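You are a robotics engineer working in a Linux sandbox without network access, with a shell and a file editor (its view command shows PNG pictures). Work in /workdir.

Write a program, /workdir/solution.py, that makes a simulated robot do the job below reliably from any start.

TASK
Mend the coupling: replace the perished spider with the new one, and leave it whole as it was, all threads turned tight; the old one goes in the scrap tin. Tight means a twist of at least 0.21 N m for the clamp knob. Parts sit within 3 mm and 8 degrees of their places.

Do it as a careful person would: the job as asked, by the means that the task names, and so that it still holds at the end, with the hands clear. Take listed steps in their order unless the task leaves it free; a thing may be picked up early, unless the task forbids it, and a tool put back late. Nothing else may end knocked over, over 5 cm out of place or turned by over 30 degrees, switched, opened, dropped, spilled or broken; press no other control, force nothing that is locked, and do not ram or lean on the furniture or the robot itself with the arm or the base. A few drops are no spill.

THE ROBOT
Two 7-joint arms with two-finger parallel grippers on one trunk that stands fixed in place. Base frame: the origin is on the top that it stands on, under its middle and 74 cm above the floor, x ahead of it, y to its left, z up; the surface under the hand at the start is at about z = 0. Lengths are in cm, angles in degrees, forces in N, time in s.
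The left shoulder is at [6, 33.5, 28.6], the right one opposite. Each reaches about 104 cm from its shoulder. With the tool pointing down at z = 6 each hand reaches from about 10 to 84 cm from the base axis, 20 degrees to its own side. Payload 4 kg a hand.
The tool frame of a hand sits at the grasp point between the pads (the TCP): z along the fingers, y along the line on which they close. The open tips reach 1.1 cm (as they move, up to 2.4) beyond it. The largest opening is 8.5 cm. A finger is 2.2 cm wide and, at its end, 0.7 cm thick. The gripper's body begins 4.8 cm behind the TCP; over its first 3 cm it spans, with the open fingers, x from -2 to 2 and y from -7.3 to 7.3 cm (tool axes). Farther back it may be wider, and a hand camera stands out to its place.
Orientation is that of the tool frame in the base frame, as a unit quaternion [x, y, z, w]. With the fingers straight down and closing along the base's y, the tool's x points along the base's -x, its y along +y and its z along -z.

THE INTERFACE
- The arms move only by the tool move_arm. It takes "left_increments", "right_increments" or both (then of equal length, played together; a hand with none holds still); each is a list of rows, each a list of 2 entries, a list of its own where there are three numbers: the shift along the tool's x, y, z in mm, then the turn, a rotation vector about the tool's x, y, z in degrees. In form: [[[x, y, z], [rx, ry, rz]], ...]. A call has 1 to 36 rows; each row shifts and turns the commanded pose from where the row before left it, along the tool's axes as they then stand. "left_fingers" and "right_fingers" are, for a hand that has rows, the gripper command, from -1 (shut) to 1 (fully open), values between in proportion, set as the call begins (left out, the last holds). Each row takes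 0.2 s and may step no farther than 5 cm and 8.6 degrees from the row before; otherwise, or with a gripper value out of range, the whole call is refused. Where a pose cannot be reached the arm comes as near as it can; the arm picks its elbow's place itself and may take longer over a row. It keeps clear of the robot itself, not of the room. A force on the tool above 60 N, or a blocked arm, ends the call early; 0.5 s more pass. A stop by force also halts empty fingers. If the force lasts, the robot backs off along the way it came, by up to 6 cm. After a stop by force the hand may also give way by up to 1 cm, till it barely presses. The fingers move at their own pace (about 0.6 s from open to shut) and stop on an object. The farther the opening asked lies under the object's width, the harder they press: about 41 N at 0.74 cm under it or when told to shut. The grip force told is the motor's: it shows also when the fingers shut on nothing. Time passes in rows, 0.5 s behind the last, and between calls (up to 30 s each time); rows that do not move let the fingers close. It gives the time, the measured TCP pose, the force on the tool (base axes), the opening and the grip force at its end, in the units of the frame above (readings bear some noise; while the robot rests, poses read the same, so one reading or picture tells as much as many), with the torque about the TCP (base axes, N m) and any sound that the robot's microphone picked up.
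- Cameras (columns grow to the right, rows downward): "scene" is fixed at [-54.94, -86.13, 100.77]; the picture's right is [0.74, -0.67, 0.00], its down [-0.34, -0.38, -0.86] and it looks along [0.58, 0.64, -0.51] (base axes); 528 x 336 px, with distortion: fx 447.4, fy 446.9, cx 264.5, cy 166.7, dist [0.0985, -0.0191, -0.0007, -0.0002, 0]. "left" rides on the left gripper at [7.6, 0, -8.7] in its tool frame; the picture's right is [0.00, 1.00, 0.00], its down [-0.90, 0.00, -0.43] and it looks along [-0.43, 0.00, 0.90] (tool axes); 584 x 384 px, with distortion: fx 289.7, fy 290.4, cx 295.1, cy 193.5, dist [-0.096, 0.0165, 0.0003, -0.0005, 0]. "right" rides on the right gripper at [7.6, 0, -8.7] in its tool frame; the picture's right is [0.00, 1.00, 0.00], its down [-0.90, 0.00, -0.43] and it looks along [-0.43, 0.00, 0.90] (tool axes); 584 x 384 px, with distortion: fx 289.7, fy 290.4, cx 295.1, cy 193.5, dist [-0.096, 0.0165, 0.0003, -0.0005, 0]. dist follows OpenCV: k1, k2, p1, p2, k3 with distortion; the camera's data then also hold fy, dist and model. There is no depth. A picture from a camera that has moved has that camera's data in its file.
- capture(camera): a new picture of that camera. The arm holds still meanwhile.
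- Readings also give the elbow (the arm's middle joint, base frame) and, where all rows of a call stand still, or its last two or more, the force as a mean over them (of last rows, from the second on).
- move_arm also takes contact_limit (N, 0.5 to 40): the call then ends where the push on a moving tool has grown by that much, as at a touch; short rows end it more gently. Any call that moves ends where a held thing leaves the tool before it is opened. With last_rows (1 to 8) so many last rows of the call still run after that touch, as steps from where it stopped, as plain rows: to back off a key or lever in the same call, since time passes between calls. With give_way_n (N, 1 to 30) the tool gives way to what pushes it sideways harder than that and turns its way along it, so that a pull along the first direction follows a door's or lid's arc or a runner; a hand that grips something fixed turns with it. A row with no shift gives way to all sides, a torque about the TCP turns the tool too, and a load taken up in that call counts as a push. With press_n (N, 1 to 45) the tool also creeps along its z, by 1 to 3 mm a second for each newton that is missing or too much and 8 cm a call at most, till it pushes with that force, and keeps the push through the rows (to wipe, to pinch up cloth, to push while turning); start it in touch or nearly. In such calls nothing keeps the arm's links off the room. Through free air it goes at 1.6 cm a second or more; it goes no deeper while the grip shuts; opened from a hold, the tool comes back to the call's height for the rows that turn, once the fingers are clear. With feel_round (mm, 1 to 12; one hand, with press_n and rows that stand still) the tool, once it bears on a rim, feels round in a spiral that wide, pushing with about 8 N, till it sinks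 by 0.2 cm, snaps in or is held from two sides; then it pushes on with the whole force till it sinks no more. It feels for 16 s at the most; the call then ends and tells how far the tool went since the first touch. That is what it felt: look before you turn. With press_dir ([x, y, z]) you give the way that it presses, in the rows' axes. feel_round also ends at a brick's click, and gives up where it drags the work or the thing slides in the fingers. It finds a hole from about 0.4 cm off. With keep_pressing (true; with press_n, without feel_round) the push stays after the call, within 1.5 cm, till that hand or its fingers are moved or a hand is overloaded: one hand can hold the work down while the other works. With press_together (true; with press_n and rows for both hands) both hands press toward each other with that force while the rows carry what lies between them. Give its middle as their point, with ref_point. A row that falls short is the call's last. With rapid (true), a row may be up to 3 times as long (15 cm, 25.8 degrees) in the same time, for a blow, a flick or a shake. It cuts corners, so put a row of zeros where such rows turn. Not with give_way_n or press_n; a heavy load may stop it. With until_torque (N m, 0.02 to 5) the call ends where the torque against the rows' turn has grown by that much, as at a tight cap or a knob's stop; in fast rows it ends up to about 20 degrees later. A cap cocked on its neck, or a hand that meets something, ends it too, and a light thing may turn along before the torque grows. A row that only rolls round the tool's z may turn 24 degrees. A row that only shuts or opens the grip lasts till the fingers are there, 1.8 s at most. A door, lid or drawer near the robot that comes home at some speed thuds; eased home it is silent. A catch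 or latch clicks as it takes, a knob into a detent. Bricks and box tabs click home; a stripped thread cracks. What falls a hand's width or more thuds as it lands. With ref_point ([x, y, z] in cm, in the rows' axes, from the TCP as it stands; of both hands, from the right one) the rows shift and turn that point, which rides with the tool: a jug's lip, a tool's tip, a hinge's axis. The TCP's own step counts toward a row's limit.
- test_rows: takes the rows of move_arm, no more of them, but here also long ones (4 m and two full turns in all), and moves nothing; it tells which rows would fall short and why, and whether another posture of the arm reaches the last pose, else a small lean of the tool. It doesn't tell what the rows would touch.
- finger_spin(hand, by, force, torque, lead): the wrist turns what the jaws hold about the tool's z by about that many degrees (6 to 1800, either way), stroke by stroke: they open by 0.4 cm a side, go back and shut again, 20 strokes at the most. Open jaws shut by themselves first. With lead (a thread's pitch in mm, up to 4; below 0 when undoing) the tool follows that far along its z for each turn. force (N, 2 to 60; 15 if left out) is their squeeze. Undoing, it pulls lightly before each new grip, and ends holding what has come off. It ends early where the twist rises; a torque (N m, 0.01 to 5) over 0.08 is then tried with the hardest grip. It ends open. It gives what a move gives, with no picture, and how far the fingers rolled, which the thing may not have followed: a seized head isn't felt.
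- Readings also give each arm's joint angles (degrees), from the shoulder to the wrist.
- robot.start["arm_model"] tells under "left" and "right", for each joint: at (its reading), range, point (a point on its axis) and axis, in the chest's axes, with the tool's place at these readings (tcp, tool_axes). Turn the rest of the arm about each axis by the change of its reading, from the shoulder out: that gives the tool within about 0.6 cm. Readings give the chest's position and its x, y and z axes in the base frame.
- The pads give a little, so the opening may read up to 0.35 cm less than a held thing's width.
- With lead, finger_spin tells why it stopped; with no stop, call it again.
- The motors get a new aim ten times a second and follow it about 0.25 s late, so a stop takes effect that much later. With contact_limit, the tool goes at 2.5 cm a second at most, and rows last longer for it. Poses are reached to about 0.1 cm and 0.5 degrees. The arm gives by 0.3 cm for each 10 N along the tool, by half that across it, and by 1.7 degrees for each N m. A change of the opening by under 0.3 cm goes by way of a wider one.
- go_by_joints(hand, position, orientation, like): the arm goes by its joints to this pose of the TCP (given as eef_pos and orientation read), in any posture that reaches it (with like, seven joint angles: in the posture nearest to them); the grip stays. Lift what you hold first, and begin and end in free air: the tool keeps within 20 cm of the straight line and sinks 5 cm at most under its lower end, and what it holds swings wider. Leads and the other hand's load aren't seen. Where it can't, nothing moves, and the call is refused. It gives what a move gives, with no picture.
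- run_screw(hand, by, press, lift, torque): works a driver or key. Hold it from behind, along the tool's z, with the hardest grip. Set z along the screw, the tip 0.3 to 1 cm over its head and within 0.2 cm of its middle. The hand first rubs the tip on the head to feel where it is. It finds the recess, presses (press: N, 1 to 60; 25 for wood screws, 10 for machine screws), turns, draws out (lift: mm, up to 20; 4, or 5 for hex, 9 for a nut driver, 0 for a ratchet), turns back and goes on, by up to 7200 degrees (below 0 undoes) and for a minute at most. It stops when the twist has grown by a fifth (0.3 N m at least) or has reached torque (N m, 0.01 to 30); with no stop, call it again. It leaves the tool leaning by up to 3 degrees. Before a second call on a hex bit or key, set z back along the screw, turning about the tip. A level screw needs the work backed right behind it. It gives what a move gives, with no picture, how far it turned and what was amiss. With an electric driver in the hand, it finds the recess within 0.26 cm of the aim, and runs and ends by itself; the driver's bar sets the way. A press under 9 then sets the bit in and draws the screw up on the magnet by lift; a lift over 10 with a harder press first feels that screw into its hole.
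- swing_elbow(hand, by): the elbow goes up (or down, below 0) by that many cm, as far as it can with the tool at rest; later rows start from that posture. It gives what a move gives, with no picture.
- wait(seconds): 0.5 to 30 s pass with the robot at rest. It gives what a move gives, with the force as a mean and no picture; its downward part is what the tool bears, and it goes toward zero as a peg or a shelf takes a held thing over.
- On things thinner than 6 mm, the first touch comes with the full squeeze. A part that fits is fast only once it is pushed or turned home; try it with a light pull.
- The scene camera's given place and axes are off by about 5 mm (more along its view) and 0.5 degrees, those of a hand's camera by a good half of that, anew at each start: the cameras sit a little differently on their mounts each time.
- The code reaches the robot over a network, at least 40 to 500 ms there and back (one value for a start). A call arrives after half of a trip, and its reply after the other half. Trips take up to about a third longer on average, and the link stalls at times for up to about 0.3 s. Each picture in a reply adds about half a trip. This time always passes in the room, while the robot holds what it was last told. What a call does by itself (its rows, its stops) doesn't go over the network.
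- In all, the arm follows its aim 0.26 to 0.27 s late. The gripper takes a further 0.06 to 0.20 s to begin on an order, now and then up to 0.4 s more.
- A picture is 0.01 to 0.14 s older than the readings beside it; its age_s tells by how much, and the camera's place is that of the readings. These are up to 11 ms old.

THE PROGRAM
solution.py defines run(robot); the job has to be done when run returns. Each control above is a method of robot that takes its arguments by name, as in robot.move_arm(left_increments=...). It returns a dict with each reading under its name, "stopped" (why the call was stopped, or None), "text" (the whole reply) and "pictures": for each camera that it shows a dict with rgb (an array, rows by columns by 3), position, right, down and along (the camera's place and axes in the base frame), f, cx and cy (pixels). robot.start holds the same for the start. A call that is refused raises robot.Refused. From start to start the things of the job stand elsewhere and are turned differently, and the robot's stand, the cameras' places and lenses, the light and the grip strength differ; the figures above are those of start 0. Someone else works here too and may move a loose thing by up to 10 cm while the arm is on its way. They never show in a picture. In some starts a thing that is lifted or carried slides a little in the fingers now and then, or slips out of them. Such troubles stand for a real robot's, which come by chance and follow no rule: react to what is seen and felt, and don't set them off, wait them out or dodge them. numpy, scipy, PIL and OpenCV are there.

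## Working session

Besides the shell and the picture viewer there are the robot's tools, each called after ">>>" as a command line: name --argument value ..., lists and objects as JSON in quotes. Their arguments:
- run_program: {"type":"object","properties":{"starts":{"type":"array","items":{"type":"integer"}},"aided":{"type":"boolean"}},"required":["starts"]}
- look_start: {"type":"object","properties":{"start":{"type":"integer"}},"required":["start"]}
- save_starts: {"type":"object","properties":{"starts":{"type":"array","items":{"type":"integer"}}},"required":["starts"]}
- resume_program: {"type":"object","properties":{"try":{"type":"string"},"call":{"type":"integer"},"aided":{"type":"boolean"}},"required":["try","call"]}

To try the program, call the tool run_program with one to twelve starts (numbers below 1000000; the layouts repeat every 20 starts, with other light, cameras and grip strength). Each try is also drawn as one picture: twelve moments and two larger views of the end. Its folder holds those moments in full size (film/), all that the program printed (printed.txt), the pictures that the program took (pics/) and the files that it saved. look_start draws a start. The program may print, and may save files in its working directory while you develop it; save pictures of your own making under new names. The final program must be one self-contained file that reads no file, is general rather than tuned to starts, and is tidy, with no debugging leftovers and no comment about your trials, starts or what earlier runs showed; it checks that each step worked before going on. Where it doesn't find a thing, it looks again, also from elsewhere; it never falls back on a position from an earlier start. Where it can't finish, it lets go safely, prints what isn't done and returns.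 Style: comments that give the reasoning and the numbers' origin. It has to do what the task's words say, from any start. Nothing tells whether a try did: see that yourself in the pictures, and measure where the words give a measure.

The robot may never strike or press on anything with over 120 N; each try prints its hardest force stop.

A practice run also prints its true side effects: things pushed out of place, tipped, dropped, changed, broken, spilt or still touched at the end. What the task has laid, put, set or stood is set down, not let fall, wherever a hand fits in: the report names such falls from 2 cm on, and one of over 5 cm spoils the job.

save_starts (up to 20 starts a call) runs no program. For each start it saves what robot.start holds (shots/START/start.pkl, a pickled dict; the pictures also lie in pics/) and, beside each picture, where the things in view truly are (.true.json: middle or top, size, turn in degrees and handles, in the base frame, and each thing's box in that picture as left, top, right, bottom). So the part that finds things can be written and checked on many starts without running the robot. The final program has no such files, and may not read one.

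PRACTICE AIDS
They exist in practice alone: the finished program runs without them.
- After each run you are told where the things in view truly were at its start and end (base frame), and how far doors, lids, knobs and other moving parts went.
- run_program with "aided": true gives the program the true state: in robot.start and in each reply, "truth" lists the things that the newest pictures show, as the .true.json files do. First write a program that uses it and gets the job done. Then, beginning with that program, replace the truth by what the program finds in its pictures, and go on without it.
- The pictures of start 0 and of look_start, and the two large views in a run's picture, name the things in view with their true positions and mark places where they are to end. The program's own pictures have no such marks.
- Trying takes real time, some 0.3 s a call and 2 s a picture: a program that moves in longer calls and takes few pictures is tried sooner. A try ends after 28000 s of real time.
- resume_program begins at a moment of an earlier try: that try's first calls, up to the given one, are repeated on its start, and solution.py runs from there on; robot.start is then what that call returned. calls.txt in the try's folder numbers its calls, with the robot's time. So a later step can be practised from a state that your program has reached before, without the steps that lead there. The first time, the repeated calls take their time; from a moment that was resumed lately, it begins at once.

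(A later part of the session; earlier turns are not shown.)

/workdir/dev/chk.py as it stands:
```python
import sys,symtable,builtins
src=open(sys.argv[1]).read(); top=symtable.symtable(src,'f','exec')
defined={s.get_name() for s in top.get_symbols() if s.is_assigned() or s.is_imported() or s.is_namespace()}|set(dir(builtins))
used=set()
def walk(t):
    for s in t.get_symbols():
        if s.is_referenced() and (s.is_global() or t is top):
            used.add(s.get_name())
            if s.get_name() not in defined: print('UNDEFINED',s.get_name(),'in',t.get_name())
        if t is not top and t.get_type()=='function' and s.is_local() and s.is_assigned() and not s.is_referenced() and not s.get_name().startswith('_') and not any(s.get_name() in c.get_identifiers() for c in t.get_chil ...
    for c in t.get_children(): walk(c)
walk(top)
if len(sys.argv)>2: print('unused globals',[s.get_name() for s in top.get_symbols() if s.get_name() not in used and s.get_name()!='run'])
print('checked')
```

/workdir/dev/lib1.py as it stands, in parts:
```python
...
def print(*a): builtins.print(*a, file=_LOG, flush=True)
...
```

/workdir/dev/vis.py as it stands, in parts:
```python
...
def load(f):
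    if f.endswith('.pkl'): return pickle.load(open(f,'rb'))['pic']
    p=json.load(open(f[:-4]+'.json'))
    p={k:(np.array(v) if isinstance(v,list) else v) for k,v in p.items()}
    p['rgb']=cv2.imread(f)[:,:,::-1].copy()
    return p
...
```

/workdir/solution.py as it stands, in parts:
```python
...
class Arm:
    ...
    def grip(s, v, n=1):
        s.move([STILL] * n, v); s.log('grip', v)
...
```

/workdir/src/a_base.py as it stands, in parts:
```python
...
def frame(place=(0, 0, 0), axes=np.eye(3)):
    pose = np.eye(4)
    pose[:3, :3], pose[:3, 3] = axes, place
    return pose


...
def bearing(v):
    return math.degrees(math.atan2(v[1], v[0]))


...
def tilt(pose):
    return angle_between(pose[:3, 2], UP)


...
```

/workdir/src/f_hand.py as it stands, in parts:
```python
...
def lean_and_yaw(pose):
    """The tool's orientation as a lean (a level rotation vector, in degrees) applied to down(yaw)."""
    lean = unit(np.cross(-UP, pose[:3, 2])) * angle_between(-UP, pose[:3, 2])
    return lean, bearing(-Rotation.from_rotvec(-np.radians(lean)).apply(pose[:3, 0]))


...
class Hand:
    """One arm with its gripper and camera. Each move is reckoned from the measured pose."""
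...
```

```bash
cd /workdir; cat dev/lib2.py; cat runs/008_start0/calls.txt | head -20; cat runs/008_start0/printed.txt | head -40; cat dev/mont.py dev/crop.py dev/short.py
```

```text
def roll(A, deg, lead=0.0, per=24.0, **kw):
    n = int(math.ceil(abs(deg) / per))
    A.move([[[0, 0, lead * deg / 360 / n], [0, 0, deg / n]]] * n, **kw)
    A.log('roll', deg)
def settle(A, p, R, n=4, tol=0.045):
    p = np.array(p, float)
    A.go(p, R)
    for i in range(n):
        e = A.p - p; e[2] = 0
        if np.linalg.norm(e) < tol: break
        A.go(A.cp - 0.7 * e, R)
def width(w): return min(1, w / 8.52 * 2 - 1)
1 3.4 s move_arm
2 6.8 s move_arm
3 10.3 s move_arm
4 13.7 s move_arm
5 13.8 s capture
6 15.0 s wait
7 18.8 s move_arm
8 20.6 s move_arm
9 20.7 s capture
10 21.8 s wait
11 23.3 s move_arm
12 25.0 s move_arm
13 29.2 s move_arm
14 31.2 s move_arm
15 34.6 s move_arm
16 36.0 s move_arm
17 39.5 s move_arm
18 41.0 s move_arm
19 44.5 s move_arm
20 45.5 s move_arm
import sys,pickle,cv2,numpy as np,os
# usage: mont.py out cols scale file...
out,cols,scale=sys.argv[1],int(sys.argv[2]),float(sys.argv[3])
ims=[]
for f in sys.argv[4:]:
    if f.endswith('.pkl'):
        im=pickle.load(open(f,'rb'))['pic']['rgb'][:,:,::-1].copy()
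    else: im=cv2.imread(f)
    if im.shape[:2]!=(384,584): im=cv2.resize(im,(584,384))
    im=cv2.resize(im,None,fx=scale,fy=scale,interpolation=cv2.INTER_CUBIC if scale>1 else cv2.INTER_AREA)
    cv2.putText(im,'/'.join(f.split('/')[-3:]).replace('pics/','').replace('runs/','')[:-4],(5,15),0,0.45,(0,255,255),1)
    ims.append(im)
while len(ims)%cols: ims.append(np.zeros_like(ims[0]))
cv2.imwrite(out,np.vstack([np.hstack(ims[i:i+cols]) for i in range(0,len(ims),cols)]))
import sys; sys.path.insert(0,'dev')
from vis import *
out,name,half,cols=sys.argv[1],sys.argv[2],float(sys.argv[3]),int(sys.argv[4]); ims=[]
for f in sys.argv[5:]:
    d=pickle.load(open(f,'rb')); p=d['pic']
    t=[t for t in d['truth'] if name in t['name']]
    if not t: continue
    c=np.array(t[0]['centre']); z=c-p['position']; z/=np.linalg.norm(z)
    u=np.array(p['right'])-z*(z@p['right']); u/=np.linalg.norm(u); v=np.cross(z,u)
    im=ortho(p,c,u,v,half,2*half/300)[:,:,::-1].copy()
    cv2.putText(im,'%s %s'%(f[10:-4],t[0].get('tilt')),(3,12),0,0.45,(0,255,255),1); ims.append(im)
while len(ims)%cols: ims.append(np.zeros_like(ims[0]))
cv2.imwrite(out,np.vstack([np.hstack(ims[i:i+cols]) for i in range(0,len(ims),cols)]))
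import sys,re
last={}
lo=float(sys.argv[2]) if len(sys.argv)>2 else 0; hi=float(sys.argv[3]) if len(sys.argv)>3 else 1e9
t=0
for l in open(sys.argv[1]):
    m=re.match(r'\[([\d.]+)\]',l)
    if m: t=float(m.group(1))
    if 'TRUE' in l:
        out=[]
        for s in l.split('TRUE')[1].strip().split('; '):
            n=s.split('[')[0]
            if last.get(n)!=s: out.append(s)
            last[n]=s
        if out and lo<=t<=hi: print('    T',' ; '.join(out))
    elif lo<=t<=hi and (len(sys.argv)>4 or 'stopped' in l or not m):
        l=re.sub(r' q \[.*?\]','',l); l=re.sub(r' e \[.*?\] \[.*?\]','',l); l=re.sub(r' +',' ',l)
        print(l.strip()[:170])
```

```bash
cd /workdir; ls runs/008_start0/pics | head -12; ls runs/008_start0/pics | wc -l; df -h /workdir | tail -1; du -sh runs; grep -c capture runs/008_start0/calls.txt; cat runs/008_start0/pics/$(ls runs/008_start0/pics | grep json | sed -n 5p); python3 - <<'E'
import pickle
d=pickle.load(open('runs/008_start0/h3.pkl','rb'))
print({k:(v if k!='rgb' else v.shape) for k,v in d['pic'].items()})
for t in d['truth']: print(t)
E
```

```text
000_left.json
000_left.png
000_right.json
000_right.png
000_scene.json
000_scene.png
007_left.json
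007_left.png
012_left.json
012_left.png
075_left.json
075_left.png
76
/dev/vda        252G  2.7G   79G   4% /
1.3G	runs
35
{"position": [26.82, 21.88, 30.62], "right": [-0.9344, 0.3563, 0.0009], "down": [0.3217, 0.8426, 0.432], "along": [0.1532, 0.404, -0.9019], "f": 289.7, "cx": 295.1, "cy": 193.5, "fy": 290.4, "dist": [-0.096, 0.0165, 0.0003, -0.0005, 0], "model": "radial", "age_s": 0.056}{'position': array([37.26, 28.94, 27.75]), 'right': array([-0.0055, -1.    , -0.0015]), 'down': array([-0.9017,  0.0043,  0.4324]), 'along': array([-0.4324,  0.0036, -0.9017]), 'f': 289.7, 'cx': 295.1, 'cy': 193.5, 'fy': 290.4, 'dist': array([-0.096 ,  0.0165,  0.0003, -0.0005,  0.    ]), 'model': 'radial', 'age_s': 0.053, 'rgb': (384, 584, 3)}
{'name': 'new spider', 'centre': [21.8, 7.4, 2.1], 'size': [5.0, 5.3, 1.4], 'yaw': 24.0, 'tilt': 0, 'foot_top_z': [1.4, 2.8]}
{'name': 'pulley hub', 'centre': [29.6, 29.0, 17.2], 'size': [5.7, 5.6, 4.1], 'yaw': -90.0, 'tilt': 0, 'foot_top_z': [15.1, 19.3]}
{'name': 'clamp knob', 'centre': [34.5, 43.0, 2.6], 'size': [3.1, 3.1, 2.4], 'yaw': -138.0, 'tilt': 0, 'foot_top_z': [1.4, 3.8]}
{'name': 'perished spider', 'centre': [29.5, 29.0, 9.9], 'size': [5.0, 5.3, 1.4], 'yaw': -90.0, 'tilt': 0, 'foot_top_z': [9.2, 10.6]}
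{'name': 'cpl scrap', 'top': [38.0, 9.0, 1.8], 'size': [11.4, 9.4], 'yaw': -90.0}
{'name': 'oil pump', 'centre': [29.5, 29.0, 7.8], 'size': [13.0, 10.0, 12.8], 'yaw': -90.0, 'tilt': 0, 'foot_top_z': [1.4, 14.2]}
{'name': 'coupling board', 'centre': [29.5, 29.0, 1.3], 'size': [72.0, 31.0, 2.6], 'yaw': -90.0, 'tilt': 0, 'foot_top_z': [0.0, 2.6]}
{'name': 'scrap tin', 'centre': [38.0, 9.0, 2.8], 'size': [12.0, 10.0, 2.8], 'yaw': -90.0, 'tilt': 0, 'foot_top_z': [1.4, 4.2]}
{'name': 'coupling leaflet', 'centre': [56.7, 23.5, 13.3], 'size': [42.0, 19.3, 26.5], 'yaw': -91.0, 'tilt': 0, 'foot_top_z': [0.0, 26.5]}
{'name': 'ear defenders', 'centre': [56.5, -24.0, 4.1], 'size': [12.6, 19.1, 8.2], 'yaw': -110.0, 'tilt': 0, 'foot_top_z': [0.0, 8.2], 'handles': [[64.9, -27.1, 1.7]]}
{'name': 'lid', 'centre': [62.5, -8.0, 17.3], 'size': [6.6, 6.6, 5.1], 'yaw': -90.0, 'tilt': 0, 'foot_top_z': [14.7, 19.9]}
```

```bash
cd /workdir; cat > dev/wrap.py <<'E'


# ======================================================================= development wrapper
import time as _t, pickle as _p, builtins as _b, traceback as _tb, functools as _f
np.set_printoptions(precision=2, suppress=True, linewidth=200)
_LOG = open('log.txt', 'w')
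_S = dict(clock=0, n=0, truth={}, depth=0, job=None, views=0)
def L(*a): _b.print('%6.1f %4d ' % (_S['clock'], _S['n']) + '  ' * _S['depth'] + ' '.join(map(str, a)), file=_LOG, flush=True)
def print(*a):
    _b.print('[%.0f]' % _S['clock'], *a); L('PRINT', *a)
def _ps(p):
    if p is None: return 'None'
    return '%s yaw %.1f tilt %.1f' % (p[:3, 3], bearing(p[:3, 0]), tilt(p))
def _ts(part):
    t = _S['truth'].get(part.name)
    return '' if not t else ' TRUE %s yaw %s tilt %s' % (t.get('centre'), t['yaw'], t.get('tilt'))
class _Proxy:
    def __init__(s, robot): s.r = robot; s.start = robot.start; s.Refused = robot.Refused; s.see(robot.start)
    def see(s, r):
        for t in r.get('truth') or []: _S['truth'][t['name']] = t
    def __getattr__(s, name):
        f = getattr(s.r, name)
        def call(**kw):
            _S['n'] += 1
            try: r = f(**kw)
            except s.Refused as e:
                L('REFUSED', name, e); raise
            _S['clock'] = r.get('clock', _S['clock']); s.see(r)
            if name == 'move_arm':
                side = 'left' if 'left_increments' in kw else 'right'
                rows = np.array(kw[side + '_increments'], float)
                R = Rotation.from_quat(r[side + '_orientation']).as_matrix(); lean, yaw = lean_and_yaw(frame(axes=R))
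                L('.', side[0], len(rows), {k.replace(side + '_', ''): (round(v, 2) if isinstance(v, float) else v) for k, v in kw.items() if 'incr' not in k} or '',
                  np.array(r[side + '_eef_pos']), 'yaw %.0f' % yaw, 'lean', lean[:2].round(1), 'f', np.array(r[side + '_contact_force']), 'tz', r[side + '_ft_torque'][2],
                  'w', r[side + '_gripper_width'], 'q7 %.0f' % r[side + '_joint angles'][6], (r['stopped'] or '')[:130],
                  ' '.join(l for l in r['text'].split('\n') if 'sound' in l or 'heard' in l)[:120])
            elif name == 'test_rows':
                if 'every row is in reach' not in r['text']: L('. test', r['text'][:200].replace('\n', ' '))
            elif name != 'capture': L('.', name, kw)
            return r
        return call
def _trace(cls, name, show=None):
    f = getattr(cls, name)
    @_f.wraps(f)
    def g(*a, **k):
        L('>', name, *[x.name if isinstance(x, Part) else x for x in a[1:] if isinstance(x, (Part, str, int, float))])
        _S['depth'] += 1; t = _t.process_time()
        try: r = f(*a, **k)
        finally: _S['depth'] -= 1
        if show: L('<', name, show(a, r), 'cpu %.1f' % (_t.process_time() - t))
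        return r
    setattr(cls, name, g)
def _fn(name, show):
    f = globals()[name]
    def g(*a, **k):
        t = _t.process_time(); r = f(*a, **k); L('=', name, show(a, r), 'cpu %.1f' % (_t.process_time() - t)); return r
    globals()[name] = g
_SHOW = dict(
    locate=lambda a, r: _ps(r) + _ts(a[1]),
    confirm=lambda a, r: _ps(r) + _ts(a[1]),
    check_grip=lambda a, r: 'grip %s axis %s world %s' % (a[0].grip[:3, 3], a[0].grip[:3, 2], _ps(a[0].hand.tool @ a[0].grip)) + _ts(a[0].hand.load),
    calibrate=lambda a, r: _ps(a[0].bench.pump) + ' TRUE %s' % _S['truth'].get('oil pump', {}).get('centre'),
    follow_pump=lambda a, r: _ps(a[0].bench.pump) + ' TRUE %s' % _S['truth'].get('oil pump', {}).get('centre'),
    read_jaws=lambda a, r: a[0].jaws,
    approach=lambda a, r: '%s lean %s' % (r[:3, 3], lean_and_yaw(r)[0][:2]),
)
for _n, _v in list(vars(Job).items()):
    if callable(_v) and not _n.startswith('_') and _n not in ('route', 'steps', 'persist', 'remember', 'height_over_seat', 'let_go'): _trace(Job, _n, _SHOW.get(_n))
_fn('recognise', lambda a, r: '%s %d views %d guesses -> %s score %.2f' % (a[0].name, len(a[1]), len(a[2]), _ps(r[0]), r[1]))
_fn('adjust', lambda a, r: '%d sightings miss %.2f' % (len(a[0]), r[2]))
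_look = Hand.look
def _look2(s):
    v = _look(s); _S['views'] += 1
    _p.dump(dict(png=cv2.imencode('.png', (v.rgb / s.balance).round().astype(np.uint8))[1], focal=v.focal, centre=v.centre, dist=v.dist, tool=v.tool, mount=s.mount,
                 opening=v.opening, balance=s.balance, truth=dict(_S['truth']), grip=_S['job'].grip, load=s.load and s.load.name,
                 pump=_S['job'].bench and _S['job'].bench.pump), open('v%03d.pkl' % _S['views'], 'wb'))
    L('* view', _S['views'])
    return v
Hand.look = _look2
_init = Job.__init__
def _init2(s, robot):
    _S['job'] = s; _init(s, robot)
Job.__init__ = _init2
_run = run
def run(robot):
    t = _t.process_time()
    try: _run(_Proxy(robot))
    except Exception:
        print(_tb.format_exc()[-1200:])
    print('calls', _S['n'], 'views', _S['views'], 'cpu %.0f' % (_t.process_time() - t))
E
cat > mk.sh <<'E'
#!/bin/bash
# mk.sh [extra files]: builds solution.py
cd /workdir; cat src/*.py "$@" > solution.py; python3 dev/chk.py solution.py | grep UNDEF | grep -v "in top"; python3 -m py_compile solution.py; wc -l solution.py
E
chmod +x mk.sh; ./mk.sh dev/wrap.py
```

```text
1461 solution.py
```

>>> run_program --starts '[0]' --aided true

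```text
start 0: the program ran to its end; ended at 623 s after 375 calls; force stops 0; side effects: none; picture: runs/012_start0/film.png
truly, at the start (base frame, cm): new spider middle [21.8, 7.4, 2.1], turned 24.0 degrees; pulley hub middle [29.5, 29.0, 11.3], turned -90.0 degrees; clamp knob middle [29.5, 29.0, 14.6], turned -90.0 degrees; perished spider middle [29.5, 29.0, 9.9], turned -90.0 degrees; cpl scrap top [38.0, 9.0, 1.8], turned -90.0 degrees; lid middle [62.5, -8.0, 17.3], turned -90.0 degrees; spray can middle [62.5, -8.0, 8.9], turned -90.0 degrees; scrap tin middle [38.0, 9.0, 2.8], turned -90.0 degrees; coupling leaflet middle [56.7, 23.5, 13.3], turned -91.0 degrees; oil pump middle [29.5, 29.0, 7.8], turned -90.0 degrees; coupling board middle [29.5, 29.0, 1.3], turned -90.0 degrees; ear defenders middle [56.5, -24.0, 4.1], turned -110.0 degrees
truly, at the end (base frame, cm): pulley hub middle [29.5, 28.9, 11.3], turned -91.0 degrees; clamp knob middle [29.5, 29.0, 14.6], turned -55.0 degrees; perished spider middle [37.9, 9.0, 2.5], turned -90.0 degrees; cpl scrap top [38.0, 9.0, 1.8], turned -90.0 degrees; oil pump middle [29.5, 29.0, 7.8], turned -90.0 degrees; coupling leaflet middle [56.7, 23.5, 13.3], turned -91.0 degrees; coupling board middle [29.5, 29.0, 1.3], turned -90.0 degrees; scrap tin middle [38.0, 9.0, 2.8], turned -90.0 degrees
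[610] The knob is tightened to 0.37 N m.
[623] The coupling is mended.
[623] calls 375 views 49 cpu 53
```

```bash
cd /workdir; grep -v "^ *[0-9.]* *[0-9]* *\. " runs/012_start0/log.txt | grep -v "> approach\|\* view\|> wind_up" | cut -c1-220 | head -190
```

```text
   0.0    0 > survey
  17.8    5   > calibrate
  17.8    5     > look_at 36 0
  19.7    7       < approach [29.45 28.95 36.  ] lean [ 0. -0.] cpu 0.0
  19.7    8     > look_at 30 90
  24.7   10       < approach [29.45 28.95 30.  ] lean [ 0. -0.] cpu 0.0
  24.7   11     > look_at 21 90
  27.1   13       < approach [29.45 28.95 21.  ] lean [ 0. -0.] cpu 0.0
  27.1   14     > look_at 21 0
  31.4   16       < approach [29.45 28.95 21.  ] lean [ 0. -0.] cpu 0.0
  31.4   17     > look_at 30 -90
  36.4   19       < approach [29.45 28.95 30.  ] lean [ 0. -0.] cpu 0.0
  36.4   20     > look_at 21 -90
  38.7   22       < approach [29.45 28.95 21.  ] lean [ 0. -0.] cpu 0.0
  38.7   23     = adjust 24 sightings miss 0.17 cpu 0.2
  38.7   23     = adjust 24 sightings miss 0.17 cpu 0.2
  38.7   23   < calibrate [29.5 29.   1.4] yaw -0.3 tilt 0.0 TRUE [29.5, 29.0, 7.8] cpu 2.5
  38.7   23 > locate new spider
  38.7   23   > look_at 38 -25
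  45.5   25     < approach [29.48 28.84 38.  ] lean [ 0. -0.] cpu 0.0
  45.5   26   > look_at 38 25
  48.6   28     < approach [29.48 28.84 38.  ] lean [ 0. -0.] cpu 0.0
  48.6   29   > look_at 19.5 40
  52.9   31     < approach [21.93  7.31 19.5 ] lean [ 0. -0.] cpu 0.0
  52.9   32   > look_at 19.5 -40
  56.8   34     < approach [21.93  7.31 19.5 ] lean [ 0. -0.] cpu 0.0
  56.8   35   = recognise new spider 2 views 162 guesses -> [21.8   7.35  2.17] yaw 53.5 tilt 1.3 score 0.78 cpu 4.2
  56.8   35 < locate [21.8   7.35  2.17] yaw 53.7 tilt 0.0 TRUE [21.8, 7.4, 2.1] yaw 24.0 tilt 0 cpu 4.8
  56.8   35 > locate scrap tin
  56.8   35   > look_at 38 -25
  64.8   37     < approach [22.01  7.36 38.  ] lean [ 0. -0.] cpu 0.0
  64.8   38   > look_at 38 25
  67.9   40     < approach [22.01  7.36 38.  ] lean [ 0. -0.] cpu 0.0
  67.9   41   > look_at 19.5 40
  71.8   43     < approach [37.99  9.31 19.5 ] lean [ 0. -0.] cpu 0.0
  71.8   44   > look_at 19.5 -40
  75.8   46     < approach [37.99  9.31 19.5 ] lean [ 0. -0.] cpu 0.0
  75.8   47   = recognise scrap tin 2 views 18 guesses -> [37.97  8.94  2.9 ] yaw -0.4 tilt 0.5 score 0.63 cpu 2.1
  75.8   47 < locate [37.97  8.95  2.9 ] yaw -0.4 tilt 0.0 TRUE [38.0, 9.0, 2.8] yaw -90.0 tilt 0 cpu 2.5
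  75.8   47 > put_aside clamp knob
  75.8   47   > pick clamp knob
  75.8   47     > locate clamp knob
  75.8   47     < locate [29.5 29.  14.6] yaw -0.3 tilt 0.0 TRUE [29.5, 29.0, 14.6] yaw -90.0 tilt 0 cpu 0.0
  81.8   49     < approach [29.5  29.   16.72] lean [ 0. -0.] cpu 0.1
  83.1   51     > confirm clamp knob
  83.1   51       = recognise clamp knob 1 views 6 guesses -> [29.54 28.97 14.62] yaw 30.0 tilt 3.0 score 0.80 cpu 0.2
  83.1   51       = recognise clamp knob 1 views 6 guesses -> [29.46 29.   15.55] yaw 29.6 tilt 177.1 score 0.68 cpu 0.2
  83.1   51     < confirm [29.54 28.98 14.65] yaw 29.9 tilt 0.0 TRUE [29.5, 29.0, 14.6] yaw -90.0 tilt 0 cpu 0.5
  95.7   59     > unscrew
 217.3  118     > lift
 220.3  119     > check_grip
 220.3  120       = recognise clamp knob 1 views 6 guesses -> [29.6  29.1  17.08] yaw -167.6 tilt 3.5 score 0.68 cpu 0.2
 220.3  120       = recognise clamp knob 1 views 6 guesses -> [29.58 29.05 17.94] yaw -168.4 tilt 176.2 score 0.57 cpu 0.2
 220.3  120     < check_grip grip [0.04 0.   2.33] axis [-0. -0. -1.] world [29.56 29.04 17.  ] yaw -167.7 tilt 0.5 TRUE [29.6, 29.1, 17.0] yaw -49.0 tilt 0 cpu 0.4
 220.3  120   > set_down
 225.0  122     < approach [31.57 46.97  4.93] lean [-0.1   0.17] cpu 0.2
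 232.4  126     > confirm clamp knob
 232.4  126       = recognise clamp knob 1 views 6 guesses -> [31.66 46.93  2.65] yaw 132.4 tilt 2.6 score 0.80 cpu 0.2
 232.4  126       = recognise clamp knob 1 views 6 guesses -> [31.58 46.91  3.57] yaw -167.9 tilt 177.2 score 0.68 cpu 0.2
 232.4  126     < confirm [31.65 46.94  2.69] yaw 132.0 tilt 0.0 TRUE [31.6, 46.9, 2.6] yaw -108.0 tilt 0 cpu 0.4
 232.4  126   > locate clamp knob
 232.4  126   < locate [31.65 46.94  2.69] yaw 132.0 tilt 0.0 TRUE [31.6, 46.9, 2.6] yaw -108.0 tilt 0 cpu 0.0
 232.4  126 > put_aside pulley hub
 232.4  126   > pick pulley hub
 232.4  126     > locate pulley hub
 232.4  126     < locate [29.5  29.   11.35] yaw -0.3 tilt 0.0 TRUE [29.5, 29.0, 11.4] yaw -90.0 tilt 0 cpu 0.0
 236.9  128     < approach [29.5  29.   13.37] lean [ 0. -0.] cpu 0.1
 237.9  130     > confirm pulley hub
 237.9  130       = recognise pulley hub 1 views 12 guesses -> [29.56 28.97 11.45] yaw 90.0 tilt 0.6 score 0.80 cpu 0.6
 237.9  130       = recognise pulley hub 1 views 12 guesses -> [28.71 29.47 11.26] yaw 75.1 tilt 175.7 score 0.43 cpu 0.7
 237.9  130     < confirm [29.57 28.98 11.46] yaw 89.5 tilt 0.0 TRUE [29.5, 29.0, 11.4] yaw -90.0 tilt 0 cpu 1.4
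 252.2  139     > lift
 257.2  140     > check_grip
 257.2  141       = recognise pulley hub 1 views 12 guesses -> [29.57 28.99 17.22] yaw 90.3 tilt 0.4 score 0.68 cpu 1.2
 257.2  141       = recognise pulley hub 1 views 12 guesses -> [28.35 29.33 17.3 ] yaw -164.8 tilt 175.7 score 0.40 cpu 1.5
 257.2  141     < check_grip grip [0.05 0.01 2.08] axis [ 0.  0. -1.] world [29.58 28.99 17.22] yaw 90.3 tilt 0.3 TRUE [29.5, 29.0, 17.1] yaw -90.0 tilt 0 cpu 2.8
 257.2  141   > set_down
 265.5  143     < approach [27.6  56.97  5.43] lean [ 0.17 -0.18] cpu 0.2
 272.7  147     > confirm pulley hub
 272.7  147       = recognise pulley hub 1 views 12 guesses -> [27.59 56.97  3.6 ] yaw 151.2 tilt 1.3 score 0.86 cpu 1.2
 272.7  147       = recognise pulley hub 1 views 12 guesses -> [27.03 56.64  4.73] yaw -106.4 tilt 176.5 score 0.49 cpu 1.4
 272.7  147     < confirm [27.49 56.88  3.44] yaw 151.1 tilt 0.0 TRUE [27.5, 56.9, 3.5] yaw -29.0 tilt 0 cpu 2.7
 272.7  147   > locate pulley hub
 272.7  147   < locate [27.49 56.88  3.44] yaw 151.1 tilt 0.0 TRUE [27.5, 56.9, 3.5] yaw -29.0 tilt 0 cpu 0.0
 272.7  147 > read_jaws
 272.7  147   > look_at 18.5
 279.6  149     < approach [29.5 29.  18.5] lean [ 0. -0.] cpu 0.0
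 279.6  150   > follow_pump
 279.6  150     = adjust 4 sightings miss 0.05 cpu 0.1
 279.6  150   < follow_pump [29.48 28.94  1.4 ] yaw -0.3 tilt 0.0 TRUE [29.5, 29.0, 7.8] cpu 0.1
 279.6  150   > confirm perished spider
 279.6  150     = recognise perished spider 1 views 6 guesses -> [29.57 28.95  9.97] yaw -0.5 tilt 1.9 score 0.59 cpu 0.6
 279.6  150   < confirm [29.57 28.95 10.  ] yaw -0.1 tilt 0.0 TRUE [29.5, 29.0, 9.9] yaw -90.0 tilt 0 cpu 0.7
 279.6  150 < read_jaws 30.233599686923235 cpu 0.9
 279.6  150 > scrap
 279.6  150   > pick perished spider
 279.6  150     > locate perished spider
 279.6  150     < locate [29.57 28.95 10.  ] yaw -0.1 tilt 0.0 TRUE [29.5, 29.0, 9.9] yaw -90.0 tilt 0 cpu 0.0
 282.8  152     < approach [29.57 28.95 11.75] lean [ 0. -0.] cpu 0.0
 284.2  154     > confirm perished spider
 284.2  154       = recognise perished spider 1 views 6 guesses -> [29.53 28.97  9.97] yaw -0.2 tilt 0.4 score 0.62 cpu 0.6
 284.2  154     < confirm [29.54 28.97  9.97] yaw -0.1 tilt 0.0 TRUE [29.5, 29.0, 9.9] yaw -90.0 tilt 0 cpu 0.6
 296.8  162     > lift
 301.9  163     > check_grip
 301.9  164       = recognise perished spider 1 views 6 guesses -> [29.6  28.94 15.89] yaw -0.5 tilt 2.0 score 0.55 cpu 0.6
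 301.9  164     < check_grip grip [0.09 0.01 1.84] axis [ 0.  0. -1.] world [29.59 28.94 15.87] yaw -0.5 tilt 0.3 TRUE [29.6, 29.0, 15.8] yaw -90.0 tilt 0 cpu 0.7
 301.9  164   > locate scrap tin
 301.9  164   < locate [37.97  8.95  2.9 ] yaw -0.4 tilt 0.0 TRUE [38.0, 9.0, 2.8] yaw -90.0 tilt 0 cpu 0.0
 301.9  164   > look_at 19.5
 305.5  166     < approach [37.97  8.95 19.5 ] lean [ 0. -0.] cpu 0.0
 305.5  167   > confirm scrap tin
 305.5  167     = recognise scrap tin 1 views 18 guesses -> [37.95  9.    2.78] yaw -0.3 tilt 2.3 score 0.54 cpu 1.0
 305.5  167   < confirm [37.99  8.98  2.86] yaw -0.2 tilt 0.0 TRUE [38.0, 9.0, 2.8] yaw -90.0 tilt 0 cpu 1.0
 305.5  167   > set_down
 308.9  169     < approach [37.92  9.04  4.29] lean [-0.1  -0.16] cpu 0.1
 316.1  173     > confirm perished spider
 316.1  173       = recognise perished spider 1 views 6 guesses -> [37.9   9.    2.58] yaw -0.4 tilt 0.4 score 0.73 cpu 0.6
 316.1  173     < confirm [37.9   9.    2.58] yaw -0.3 tilt 0.0 TRUE [37.9, 9.0, 2.5] yaw -90.0 tilt 0 cpu 0.6
 316.1  173   > look_at 19.5
 319.7  175     < approach [37.99  8.98 19.5 ] lean [ 0. -0.] cpu 0.0
 319.7  176   > confirm scrap tin
 319.7  176     = recognise scrap tin 1 views 18 guesses -> [37.99  8.97  2.82] yaw -0.4 tilt 1.1 score 0.56 cpu 0.9
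 319.7  176   < confirm [38.01  8.96  2.89] yaw -0.3 tilt 0.0 TRUE [38.0, 9.0, 2.8] yaw -90.0 tilt 0 cpu 1.0
 319.7  176   > locate perished spider
 319.7  176   < locate [37.9   9.    2.58] yaw -0.3 tilt 0.0 TRUE [37.9, 9.0, 2.5] yaw -90.0 tilt 0 cpu 0.0
 319.7  176 > fit_on_shaft new spider 60.233599686923235
 319.7  176   > fetch new spider
 319.7  176     > pick new spider
 319.7  176       > locate new spider
 319.7  176       < locate [21.8   7.35  2.17] yaw 53.7 tilt 0.0 TRUE [21.8, 7.4, 2.1] yaw 24.0 tilt 0 cpu 0.0
 325.1  178       < approach [21.8   7.35  3.93] lean [0. 0.] cpu 0.0
 325.9  180       > confirm new spider
 325.9  180         = recognise new spider 1 views 6 guesses -> [21.85  7.4   2.23] yaw 53.6 tilt 0.2 score 0.80 cpu 0.4
 325.9  180       < confirm [21.85  7.4   2.23] yaw 53.6 tilt 0.0 TRUE [21.8, 7.4, 2.1] yaw 24.0 tilt 0 cpu 0.5
 335.9  185       > lift
 340.9  186       > check_grip
 340.9  187         = recognise new spider 1 views 6 guesses -> [21.91  7.35  5.38] yaw 53.4 tilt 1.3 score 0.73 cpu 0.4
 340.9  187       < check_grip grip [0.05 0.01 1.82] axis [ 0.  0. -1.] world [21.91  7.35  5.38] yaw 53.6 tilt 0.3 TRUE [21.8, 7.3, 5.2] yaw 24.0 tilt 0 cpu 0.5
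 340.9  187   > over_shaft
 345.7  189     < approach [29.44 28.98 11.72] lean [-0.02 -0.03] cpu 0.0
 345.7  189   > align
 345.7  189     > check_grip
 345.7  190       = recognise new spider 1 views 6 guesses -> [29.46 28.82 15.65] yaw -0.5 tilt 1.5 score 0.73 cpu 0.3
 345.7  190     < check_grip grip [0.03 0.02 1.87] axis [ 0.  0. -1.] world [29.48 28.81 15.68] yaw -0.4 tilt 0.3 TRUE [29.5, 28.8, 15.6] yaw -30.0 tilt 0 cpu 0.4
 345.7  190     > follow_pump
 345.7  190       = adjust 2 sightings miss 0.24 cpu 0.0
 345.7  190     < follow_pump [29.49 28.94  1.4 ] yaw -0.3 tilt 0.0 TRUE [29.5, 29.0, 7.8] cpu 0.0
 348.0  192     > check_grip
 348.0  193       = recognise new spider 1 views 6 guesses -> [29.5  28.93 15.26] yaw 0.2 tilt 0.8 score 0.73 cpu 0.4
 348.0  193     < check_grip grip [0.02 0.02 1.88] axis [ 0.01  0.   -1.  ] world [29.52 28.92 15.29] yaw 0.3 tilt 0.1 TRUE [29.5, 29.0, 15.2] yaw -30.0 tilt 0 cpu 0.4
 348.0  193     > follow_pump
 348.0  193       = adjust 2 sightings miss 0.24 cpu 0.0
 348.0  193     < follow_pump [29.48 28.95  1.4 ] yaw -0.2 tilt 0.0 TRUE [29.5, 29.0, 7.8] cpu 0.0
 353.6  199     > check_grip
 353.6  200       = recognise new spider 1 views 6 guesses -> [29.49 28.91 15.24] yaw 0.1 tilt 0.9 score 0.73 cpu 0.4
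 353.6  200     < check_grip grip [0.02 0.02 1.88] axis [ 0.01  0.   -1.  ] world [29.51 28.9  15.27] yaw 0.3 tilt 0.0 TRUE [29.5, 28.9, 15.2] yaw -30.0 tilt 0 cpu 0.5
 353.6  200     > follow_pump
 353.6  200       = adjust 2 sightings miss 0.29 cpu 0.0
 353.6  200     < follow_pump [29.48 28.96  1.4 ] yaw -0.2 tilt 0.0 TRUE [29.5, 29.0, 7.8] cpu 0.0
 359.3  206     > check_grip
 359.3  207       = recognise new spider 1 views 6 guesses -> [29.41 29.   15.2 ] yaw 0.0 tilt 1.0 score 0.73 cpu 0.3
 359.3  207     < check_grip grip [0.02 0.02 1.88] axis [ 0.01  0.   -1.  ] world [29.42 28.99 15.22] yaw 0.3 tilt 0.2 TRUE [29.4, 29.0, 15.1] yaw -30.0 tilt 0 cpu 0.4
 359.3  207     > follow_pump
 359.3  207       = adjust 2 sightings miss 0.27 cpu 0.0
 359.3  207     < follow_pump [29.45 28.97  1.4 ] yaw -0.2 tilt 0.0 TRUE [29.5, 29.0, 7.8] cpu 0.0
 367.2  210   > check_seated new spider 0.5
 367.2  211     > confirm new spider
 367.2  211       = recognise new spider 1 views 6 guesses -> [29.62 28.97 10.08] yaw -0.0 tilt 1.1 score 0.69 cpu 0.3
 367.2  211     < confirm [29.61 28.97 10.08] yaw 0.1 tilt 0.0 TRUE [29.5, 29.0, 9.9] yaw -30.0 tilt 0 cpu 0.3
 367.2  211 > fit_on_shaft pulley hub 90.23359968692324
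 367.2  211   > fetch pulley hub
 367.2  211     > pick pulley hub
 367.2  211       > locate pulley hub
 367.2  211       < locate [27.49 56.88  3.44] yaw 151.1 tilt 0.0 TRUE [27.5, 56.9, 3.5] yaw -29.0 tilt 0 cpu 0.0
 372.4  213       < approach [27.49 56.88  5.46] lean [0. 0.] cpu 0.1
 373.4  215       > confirm pulley hub
 373.4  215         = recognise pulley hub 1 views 12 guesses -> [27.49 56.87  3.47] yaw 151.2 tilt 0.1 score 0.86 cpu 0.6
 373.4  215         = recognise pulley hub 1 views 12 guesses -> [26.68 56.24  3.08] yaw -93.6 tilt 171.1 score 0.47 cpu 0.8
 373.4  215       < confirm [27.48 56.86  3.45] yaw 151.2 tilt 0.0 TRUE [27.5, 56.9, 3.5] yaw -29.0 tilt 0 cpu 1.4
 389.3  226       > lift
 394.4  227       > check_grip
 394.4  228         = recognise pulley hub 1 views 12 guesses -> [27.58 56.95  6.54] yaw 150.4 tilt 0.7 score 0.72 cpu 0.9
 394.4  228         = recognise pulley hub 1 views 12 guesses -> [26.69 55.96  6.48] yaw -159.0 tilt 176.2 score 0.44 cpu 1.1
 394.4  228       < check_grip grip [0.18 0.01 1.95] axis [ 0.01  0.   -1.  ] world [27.58 56.96  6.55] yaw 150.4 tilt 0.4 TRUE [27.5, 56.9, 6.4] yaw -30.0 tilt 0 cpu 2.0
 394.4  228   > over_shaft
 401.1  230     < approach [29.26 29.03 13.3 ] lean [-0.12 -0.45] cpu 0.0
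 401.1  230   > align
 401.1  230     > check_grip
 401.1  231       = recognise pulley hub 1 views 12 guesses -> [29.27 29.02 17.2 ] yaw 90.4 tilt 0.2 score 0.71 cpu 1.1
 401.1  231       = recognise pulley hub 1 views 12 guesses -> [28.1  29.39 17.28] yaw 126.0 tilt 178.9 score 0.41 cpu 1.2
```

View /workdir/runs/012_start0/film.png

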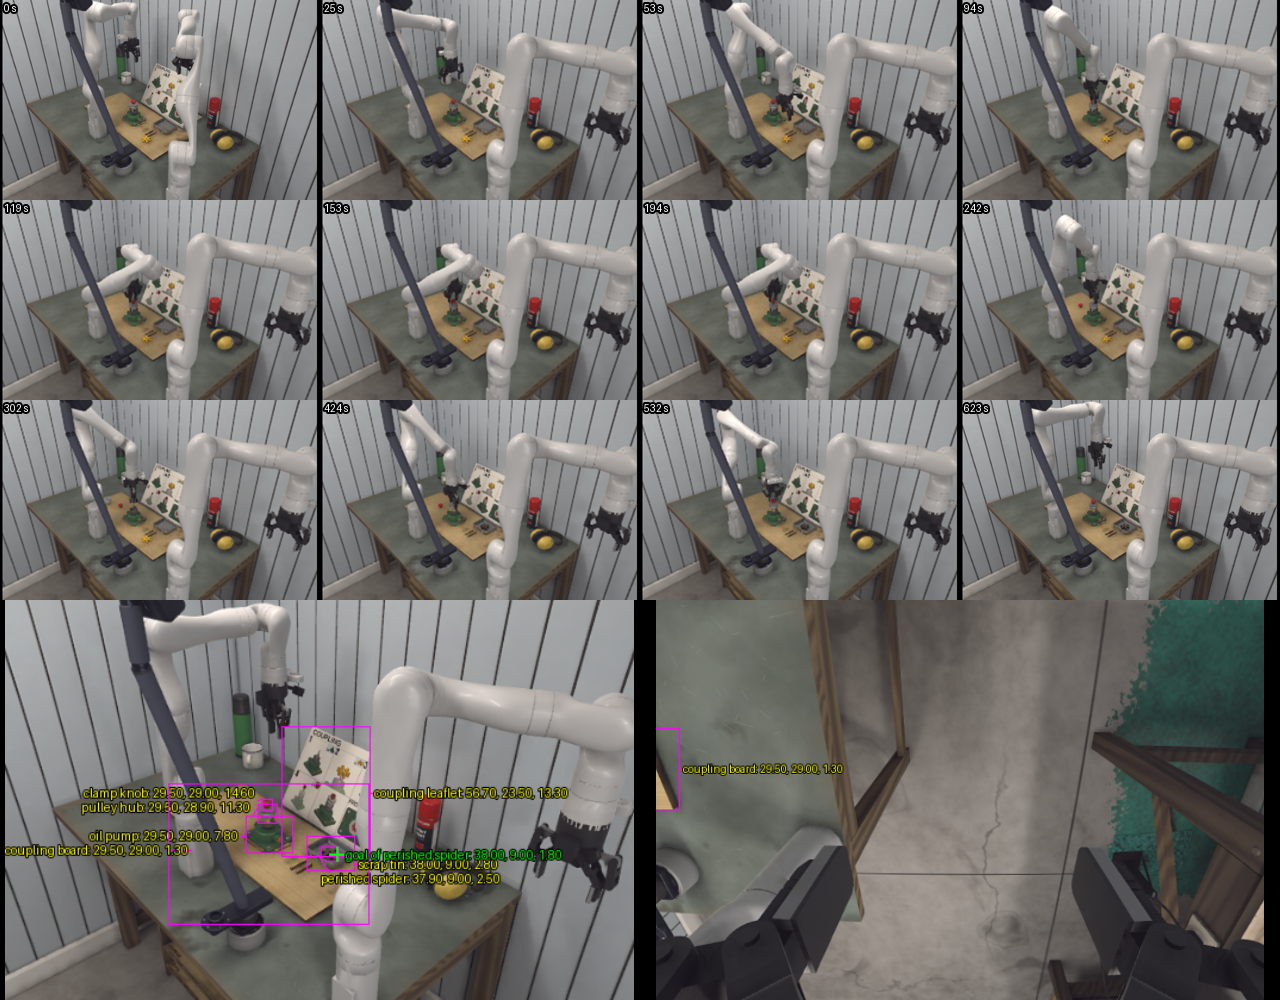

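```bash
cd /workdir; awk '$1>=81 && $1<=125 || $1>=345 && $1<=368 || $1>=373 && $1<=395' runs/012_start0/log.txt | grep " \. " | sed 's/  */ /g' | cut -c1-190
```

```text
 81.8 49 . l 13 [29.55 28.93 21.27] yaw 165 lean [ 0.1 -0. ] f [ 0.6 0. -0.4] tz 0.0 w 8.52 q7 19 
 83.1 50 . l 1 {'fingers': 0.03} [29.55 28.92 21.27] yaw 165 lean [ 0.1 -0. ] f [0. 0.1 0.6] tz -0.01 w 4.44 q7 19 
 84.6 52 . l 1 [29.49 28.97 20.28] yaw 165 lean [0.2 0.1] f [-0.1 0.8 0.6] tz -0.01 w 4.44 q7 19 
 85.4 53 . l 1 [29.48 28.97 20.27] yaw 165 lean [ 0.1 -0. ] f [ 0.7 -0.1 0.5] tz 0.04 w 4.44 q7 19 
 86.2 54 . l 1 [29.51 29.05 20.26] yaw 164 lean [-0.2 0.4] f [-0.2 0.3 -0.5] tz 0.0 w 4.44 q7 21 
 87.1 55 . l 1 [29.61 28.98 20.15] yaw 165 lean [-0.2 -0.3] f [-0.4 -0.1 -0.2] tz 0.01 w 4.44 q7 19 
 87.9 56 . l 1 [29.52 29.06 20.25] yaw 165 lean [0.1 0.1] f [ 0.4 0.5 -0.3] tz 0.02 w 4.44 q7 19 
 88.7 57 . l 1 [29.55 28.88 20.36] yaw 165 lean [0.1 0.1] f [ 0.9 -0.3 -0.8] tz -0.01 w 4.44 q7 19 
 93.8 58 . l 22 {'contact_limit': 4} [29.57 28.94 16.71] yaw 165 lean [0.1 0.1] f [-0.7 -0.6 -0.1] tz 0.02 w 4.44 q7 32 
 95.7 59 . l 1 {'fingers': -0.48} [29.58 28.97 16.72] yaw 164 lean [0.2 0.1] f [0.4 0.2 1. ] tz 0.1 w 2.95 q7 32 
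 97.3 60 . l 7 {'contact_limit': 6} [29.58 28.97 16.72] yaw 164 lean [ 0.2 -0. ] f [-0.2 0.1 -0.9] tz 0.03 w 2.95 q7 32 stopped in row 5 (left hand): the force on the tool changed by as much
 98.7 61 . l 1 {'fingers': 0.02} [29.5 28.89 16.7 ] yaw 164 lean [ 0.1 -0. ] f [0.1 1.2 1.1] tz 0.03 w 4.41 q7 32 
 100.9 62 . l 4 [29.56 28.93 16.75] yaw 68 lean [-0. -0.2] f [ 0.3 -0.1 -0.3] tz 0.0 w 4.34 q7 117 
 101.7 63 . l 1 [29.49 29.02 16.75] yaw 69 lean [-0.1 -0.2] f [0.2 0.4 0.6] tz 0.02 w 4.34 q7 116 
 103.5 64 . l 1 {'fingers': -0.48} [29.51 29.01 16.76] yaw 69 lean [-0.1 -0.2] f [-0.5 0.2 0.2] tz 0.07 w 3.01 q7 116 
 106.7 65 . l 9 [29.5 28.99 16.86] yaw -90 lean [-0. -0.2] f [-1.2 4.3 -0.1] tz 0.03 w 3.01 q7 -22 
 108.0 66 . l 7 {'contact_limit': 6} [29.5 29. 16.86] yaw -90 lean [-0.2 -0.2] f [-2.2 2.2 0.3] tz -0.01 w 3.01 q7 -22 stopped in row 4 (left hand): the force on the tool changed by as much 
 109.1 67 . l 1 {'fingers': 0.04} [29.43 28.92 16.84] yaw -90 lean [0.2 0.1] f [ 0.7 -0.7 -0.1] tz -0.01 w 4.41 q7 -22 
 112.6 68 . l 9 [29.47 28.98 16.86] yaw 68 lean [0. 0.2] f [1.5 0.2 0. ] tz -0.04 w 4.41 q7 119 
 114.4 69 . l 1 {'fingers': -0.48} [29.49 28.97 16.87] yaw 68 lean [-0.1 -0.1] f [1.2 0. 0.1] tz -0.04 w 3.02 q7 119 
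 117.5 70 . l 9 [29.5 28.98 16.98] yaw -91 lean [ 0.1 -0.1] f [-1.9 0.9 0.1] tz -0.01 w 3.0 q7 -18 
 119.0 71 . l 7 {'contact_limit': 6} [29.5 28.97 16.98] yaw -92 lean [ 0.2 -0.1] f [-0.2 0.7 -0.7] tz 0.06 w 3.0 q7 -18 stopped in row 4 (left hand): the force on the tool changed by as much
 120.0 72 . l 1 {'fingers': 0.03} [29.5 28.97 16.98] yaw -92 lean [ 0.2 -0.1] f [0.1 0.1 0.8] tz 0.03 w 4.4 q7 -18 
 123.2 73 . l 9 [29.44 28.96 16.99] yaw 68 lean [-0.2 0.1] f [ 0.5 -0.2 0.6] tz 0.0 w 4.4 q7 121 
 125.0 74 . l 1 {'fingers': -0.48} [29.49 28.95 17.01] yaw 68 lean [-0.2 0.1] f [ 0.2 0. -0.6] tz -0.02 w 3.05 q7 121 
 345.7 189 . l 17 [29.47 28.83 17.55] yaw 150 lean [0.1 0.1] f [ 0.7 1.1 -0.3] tz 0.02 w 5.25 q7 -23 
 347.1 191 . l 1 [29.55 29.01 17.17] yaw 150 lean [-0.2 -0.2] f [0.4 0.2 0. ] tz 0.02 w 5.25 q7 -24 
 348.0 192 . l 1 [29.5 28.95 17.17] yaw 150 lean [-0.2 -0.2] f [-0.6 -0.1 -0.9] tz -0.02 w 5.25 q7 -24 
 349.5 194 . l 1 [29.42 29.03 17.18] yaw 150 lean [-0.2 -0.2] f [-0.3 -0.6 0.1] tz 0.01 w 5.25 q7 -23 
 350.3 195 . l 1 [29.42 29.03 17.18] yaw 150 lean [-0.2 -0.2] f [0. 0.1 0.1] tz 0.01 w 5.25 q7 -23 
 351.1 196 . l 1 [29.49 28.96 17.18] yaw 150 lean [-0.2 -0.2] f [ 0.2 -0.4 0.1] tz -0.03 w 5.25 q7 -23 
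 352.0 197 . l 1 [29.4 29.01 17.16] yaw 150 lean [ 0.2 -0.6] f [-0.2 -0.1 -0.6] tz 0.04 w 5.25 q7 -24 
 352.8 198 . l 1 [29.41 29. 17.15] yaw 150 lean [-0.2 -0.3] f [0.1 0.3 0.6] tz -0.01 w 5.25 q7 -23 
 353.6 199 . l 1 [29.49 28.93 17.15] yaw 150 lean [-0.2 -0.3] f [ 0.4 -0.7 -0.4] tz -0.01 w 5.25 q7 -24 
 355.1 201 . l 1 [29.41 29. 17.01] yaw 150 lean [-0.2 -0.3] f [ 0.2 0.8 -0.8] tz 0.02 w 5.25 q7 -24 
 356.0 202 . l 1 [29.42 29.01 17.13] yaw 150 lean [-0.2 -0.3] f [0.2 0.4 0.1] tz 0.02 w 5.25 q7 -23 
 356.8 203 . l 1 [29.42 29. 17.12] yaw 150 lean [-0.2 -0.3] f [ 0.2 0.1 -0.8] tz 0.02 w 5.25 q7 -24 
 357.6 204 . l 1 [29.55 29. 17.2 ] yaw 150 lean [-0.2 -0.2] f [ 0.1 0. -1.1] tz 0.0 w 5.25 q7 -23 
 358.4 205 . l 1 [29.5 28.94 17.1 ] yaw 150 lean [-0.2 -0.2] f [ 0.4 -0.6 0.4] tz 0.02 w 5.25 q7 -23 
 359.3 206 . l 1 [29.41 29.02 17.1 ] yaw 150 lean [-0.2 -0.2] f [-0.6 -0.4 -0.4] tz -0.04 w 5.25 q7 -24 
 364.5 208 . l 22 {'contact_limit': 5} [29.54 29.02 11.88] yaw 150 lean [-0.2 -0.2] f [0. 0.9 0.2] tz -0.01 w 5.25 q7 -32 stopped in row 20 (left hand): the force on the tool changed by as m
 365.6 209 . l 1 {'fingers': 0.56} [29.58 29.09 11.86] yaw 150 lean [-0.2 -0.2] f [-0.8 -0.7 -0.4] tz 0.03 w 6.69 q7 -32 
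 367.2 210 . l 5 [29.46 29.06 17.32] yaw 150 lean [-0.1 -0.6] f [ 0. 0.5 -0.5] tz 0.01 w 6.69 q7 -22 
 373.4 214 . l 1 {'fingers': 0.67} [27.53 56.87 10.01] yaw -134 lean [-0. 0.1] f [-0.1 0.1 0.4] tz 0.02 w 7.09 q7 -49 
 375.9 216 . l 1 [27.54 56.76 8.98] yaw -134 lean [-0.2 0.1] f [-0.4 -0.6 0.6] tz 0.0 w 7.09 q7 -51 
 376.7 217 . l 1 [27.5 56.9 8.95] yaw -134 lean [-0. 0.1] f [ 1.2 -0.4 -0.6] tz -0.01 w 7.09 q7 -51 
 377.5 218 . l 1 [27.47 56.81 9.03] yaw -134 lean [ 0.2 -0.2] f [-0.2 -0.1 -0.6] tz 0.03 w 7.09 q7 -51 
 378.3 219 . l 1 [27.42 56.92 8.96] yaw -134 lean [ 0. -0.1] f [ 0.3 -0.2 1.2] tz -0.01 w 7.09 q7 -51 
 379.2 220 . l 1 [27.42 56.91 8.96] yaw -134 lean [ 0. -0.1] f [ 0.1 -0.5 0.5] tz 0.0 w 7.09 q7 -51 
 380.0 221 . l 1 [27.45 56.86 8.94] yaw -134 lean [ 0. -0.1] f [ 0.5 -0.4 -0.4] tz -0.02 w 7.09 q7 -51 
 385.1 222 . l 22 {'contact_limit': 4} [27.57 56.83 5.53] yaw -134 lean [ 0. -0.1] f [-0.3 -1.1 0.9] tz 0.0 w 7.09 q7 -57 
 385.9 223 . l 1 [27.43 56.92 5.52] yaw -134 lean [-0.3 0.2] f [0.3 0.2 0.7] tz 0.0 w 7.09 q7 -56 
 386.7 224 . l 1 [27.53 56.87 5.53] yaw -134 lean [ 0. -0.1] f [ 0. 0.6 -0.5] tz -0.01 w 7.09 q7 -57 
 387.6 225 . l 1 [27.47 56.82 5.54] yaw -134 lean [ 0. -0.1] f [0.1 0.6 0.4] tz -0.04 w 7.09 q7 -57 
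 389.3 226 . l 1 {'fingers': 0.15} [27.43 56.86 5.56] yaw -134 lean [ 0. -0.1] f [0.6 0.3 0.8] tz -0.02 w 5.64 q7 -57 
 394.4 227 . l 22 {'contact_limit': 12} [27.45 56.83 8.5 ] yaw -134 lean [0.1 0. ] f [-0.8 0.3 -2.1] tz -0.01 w 5.64 q7 -52 
```

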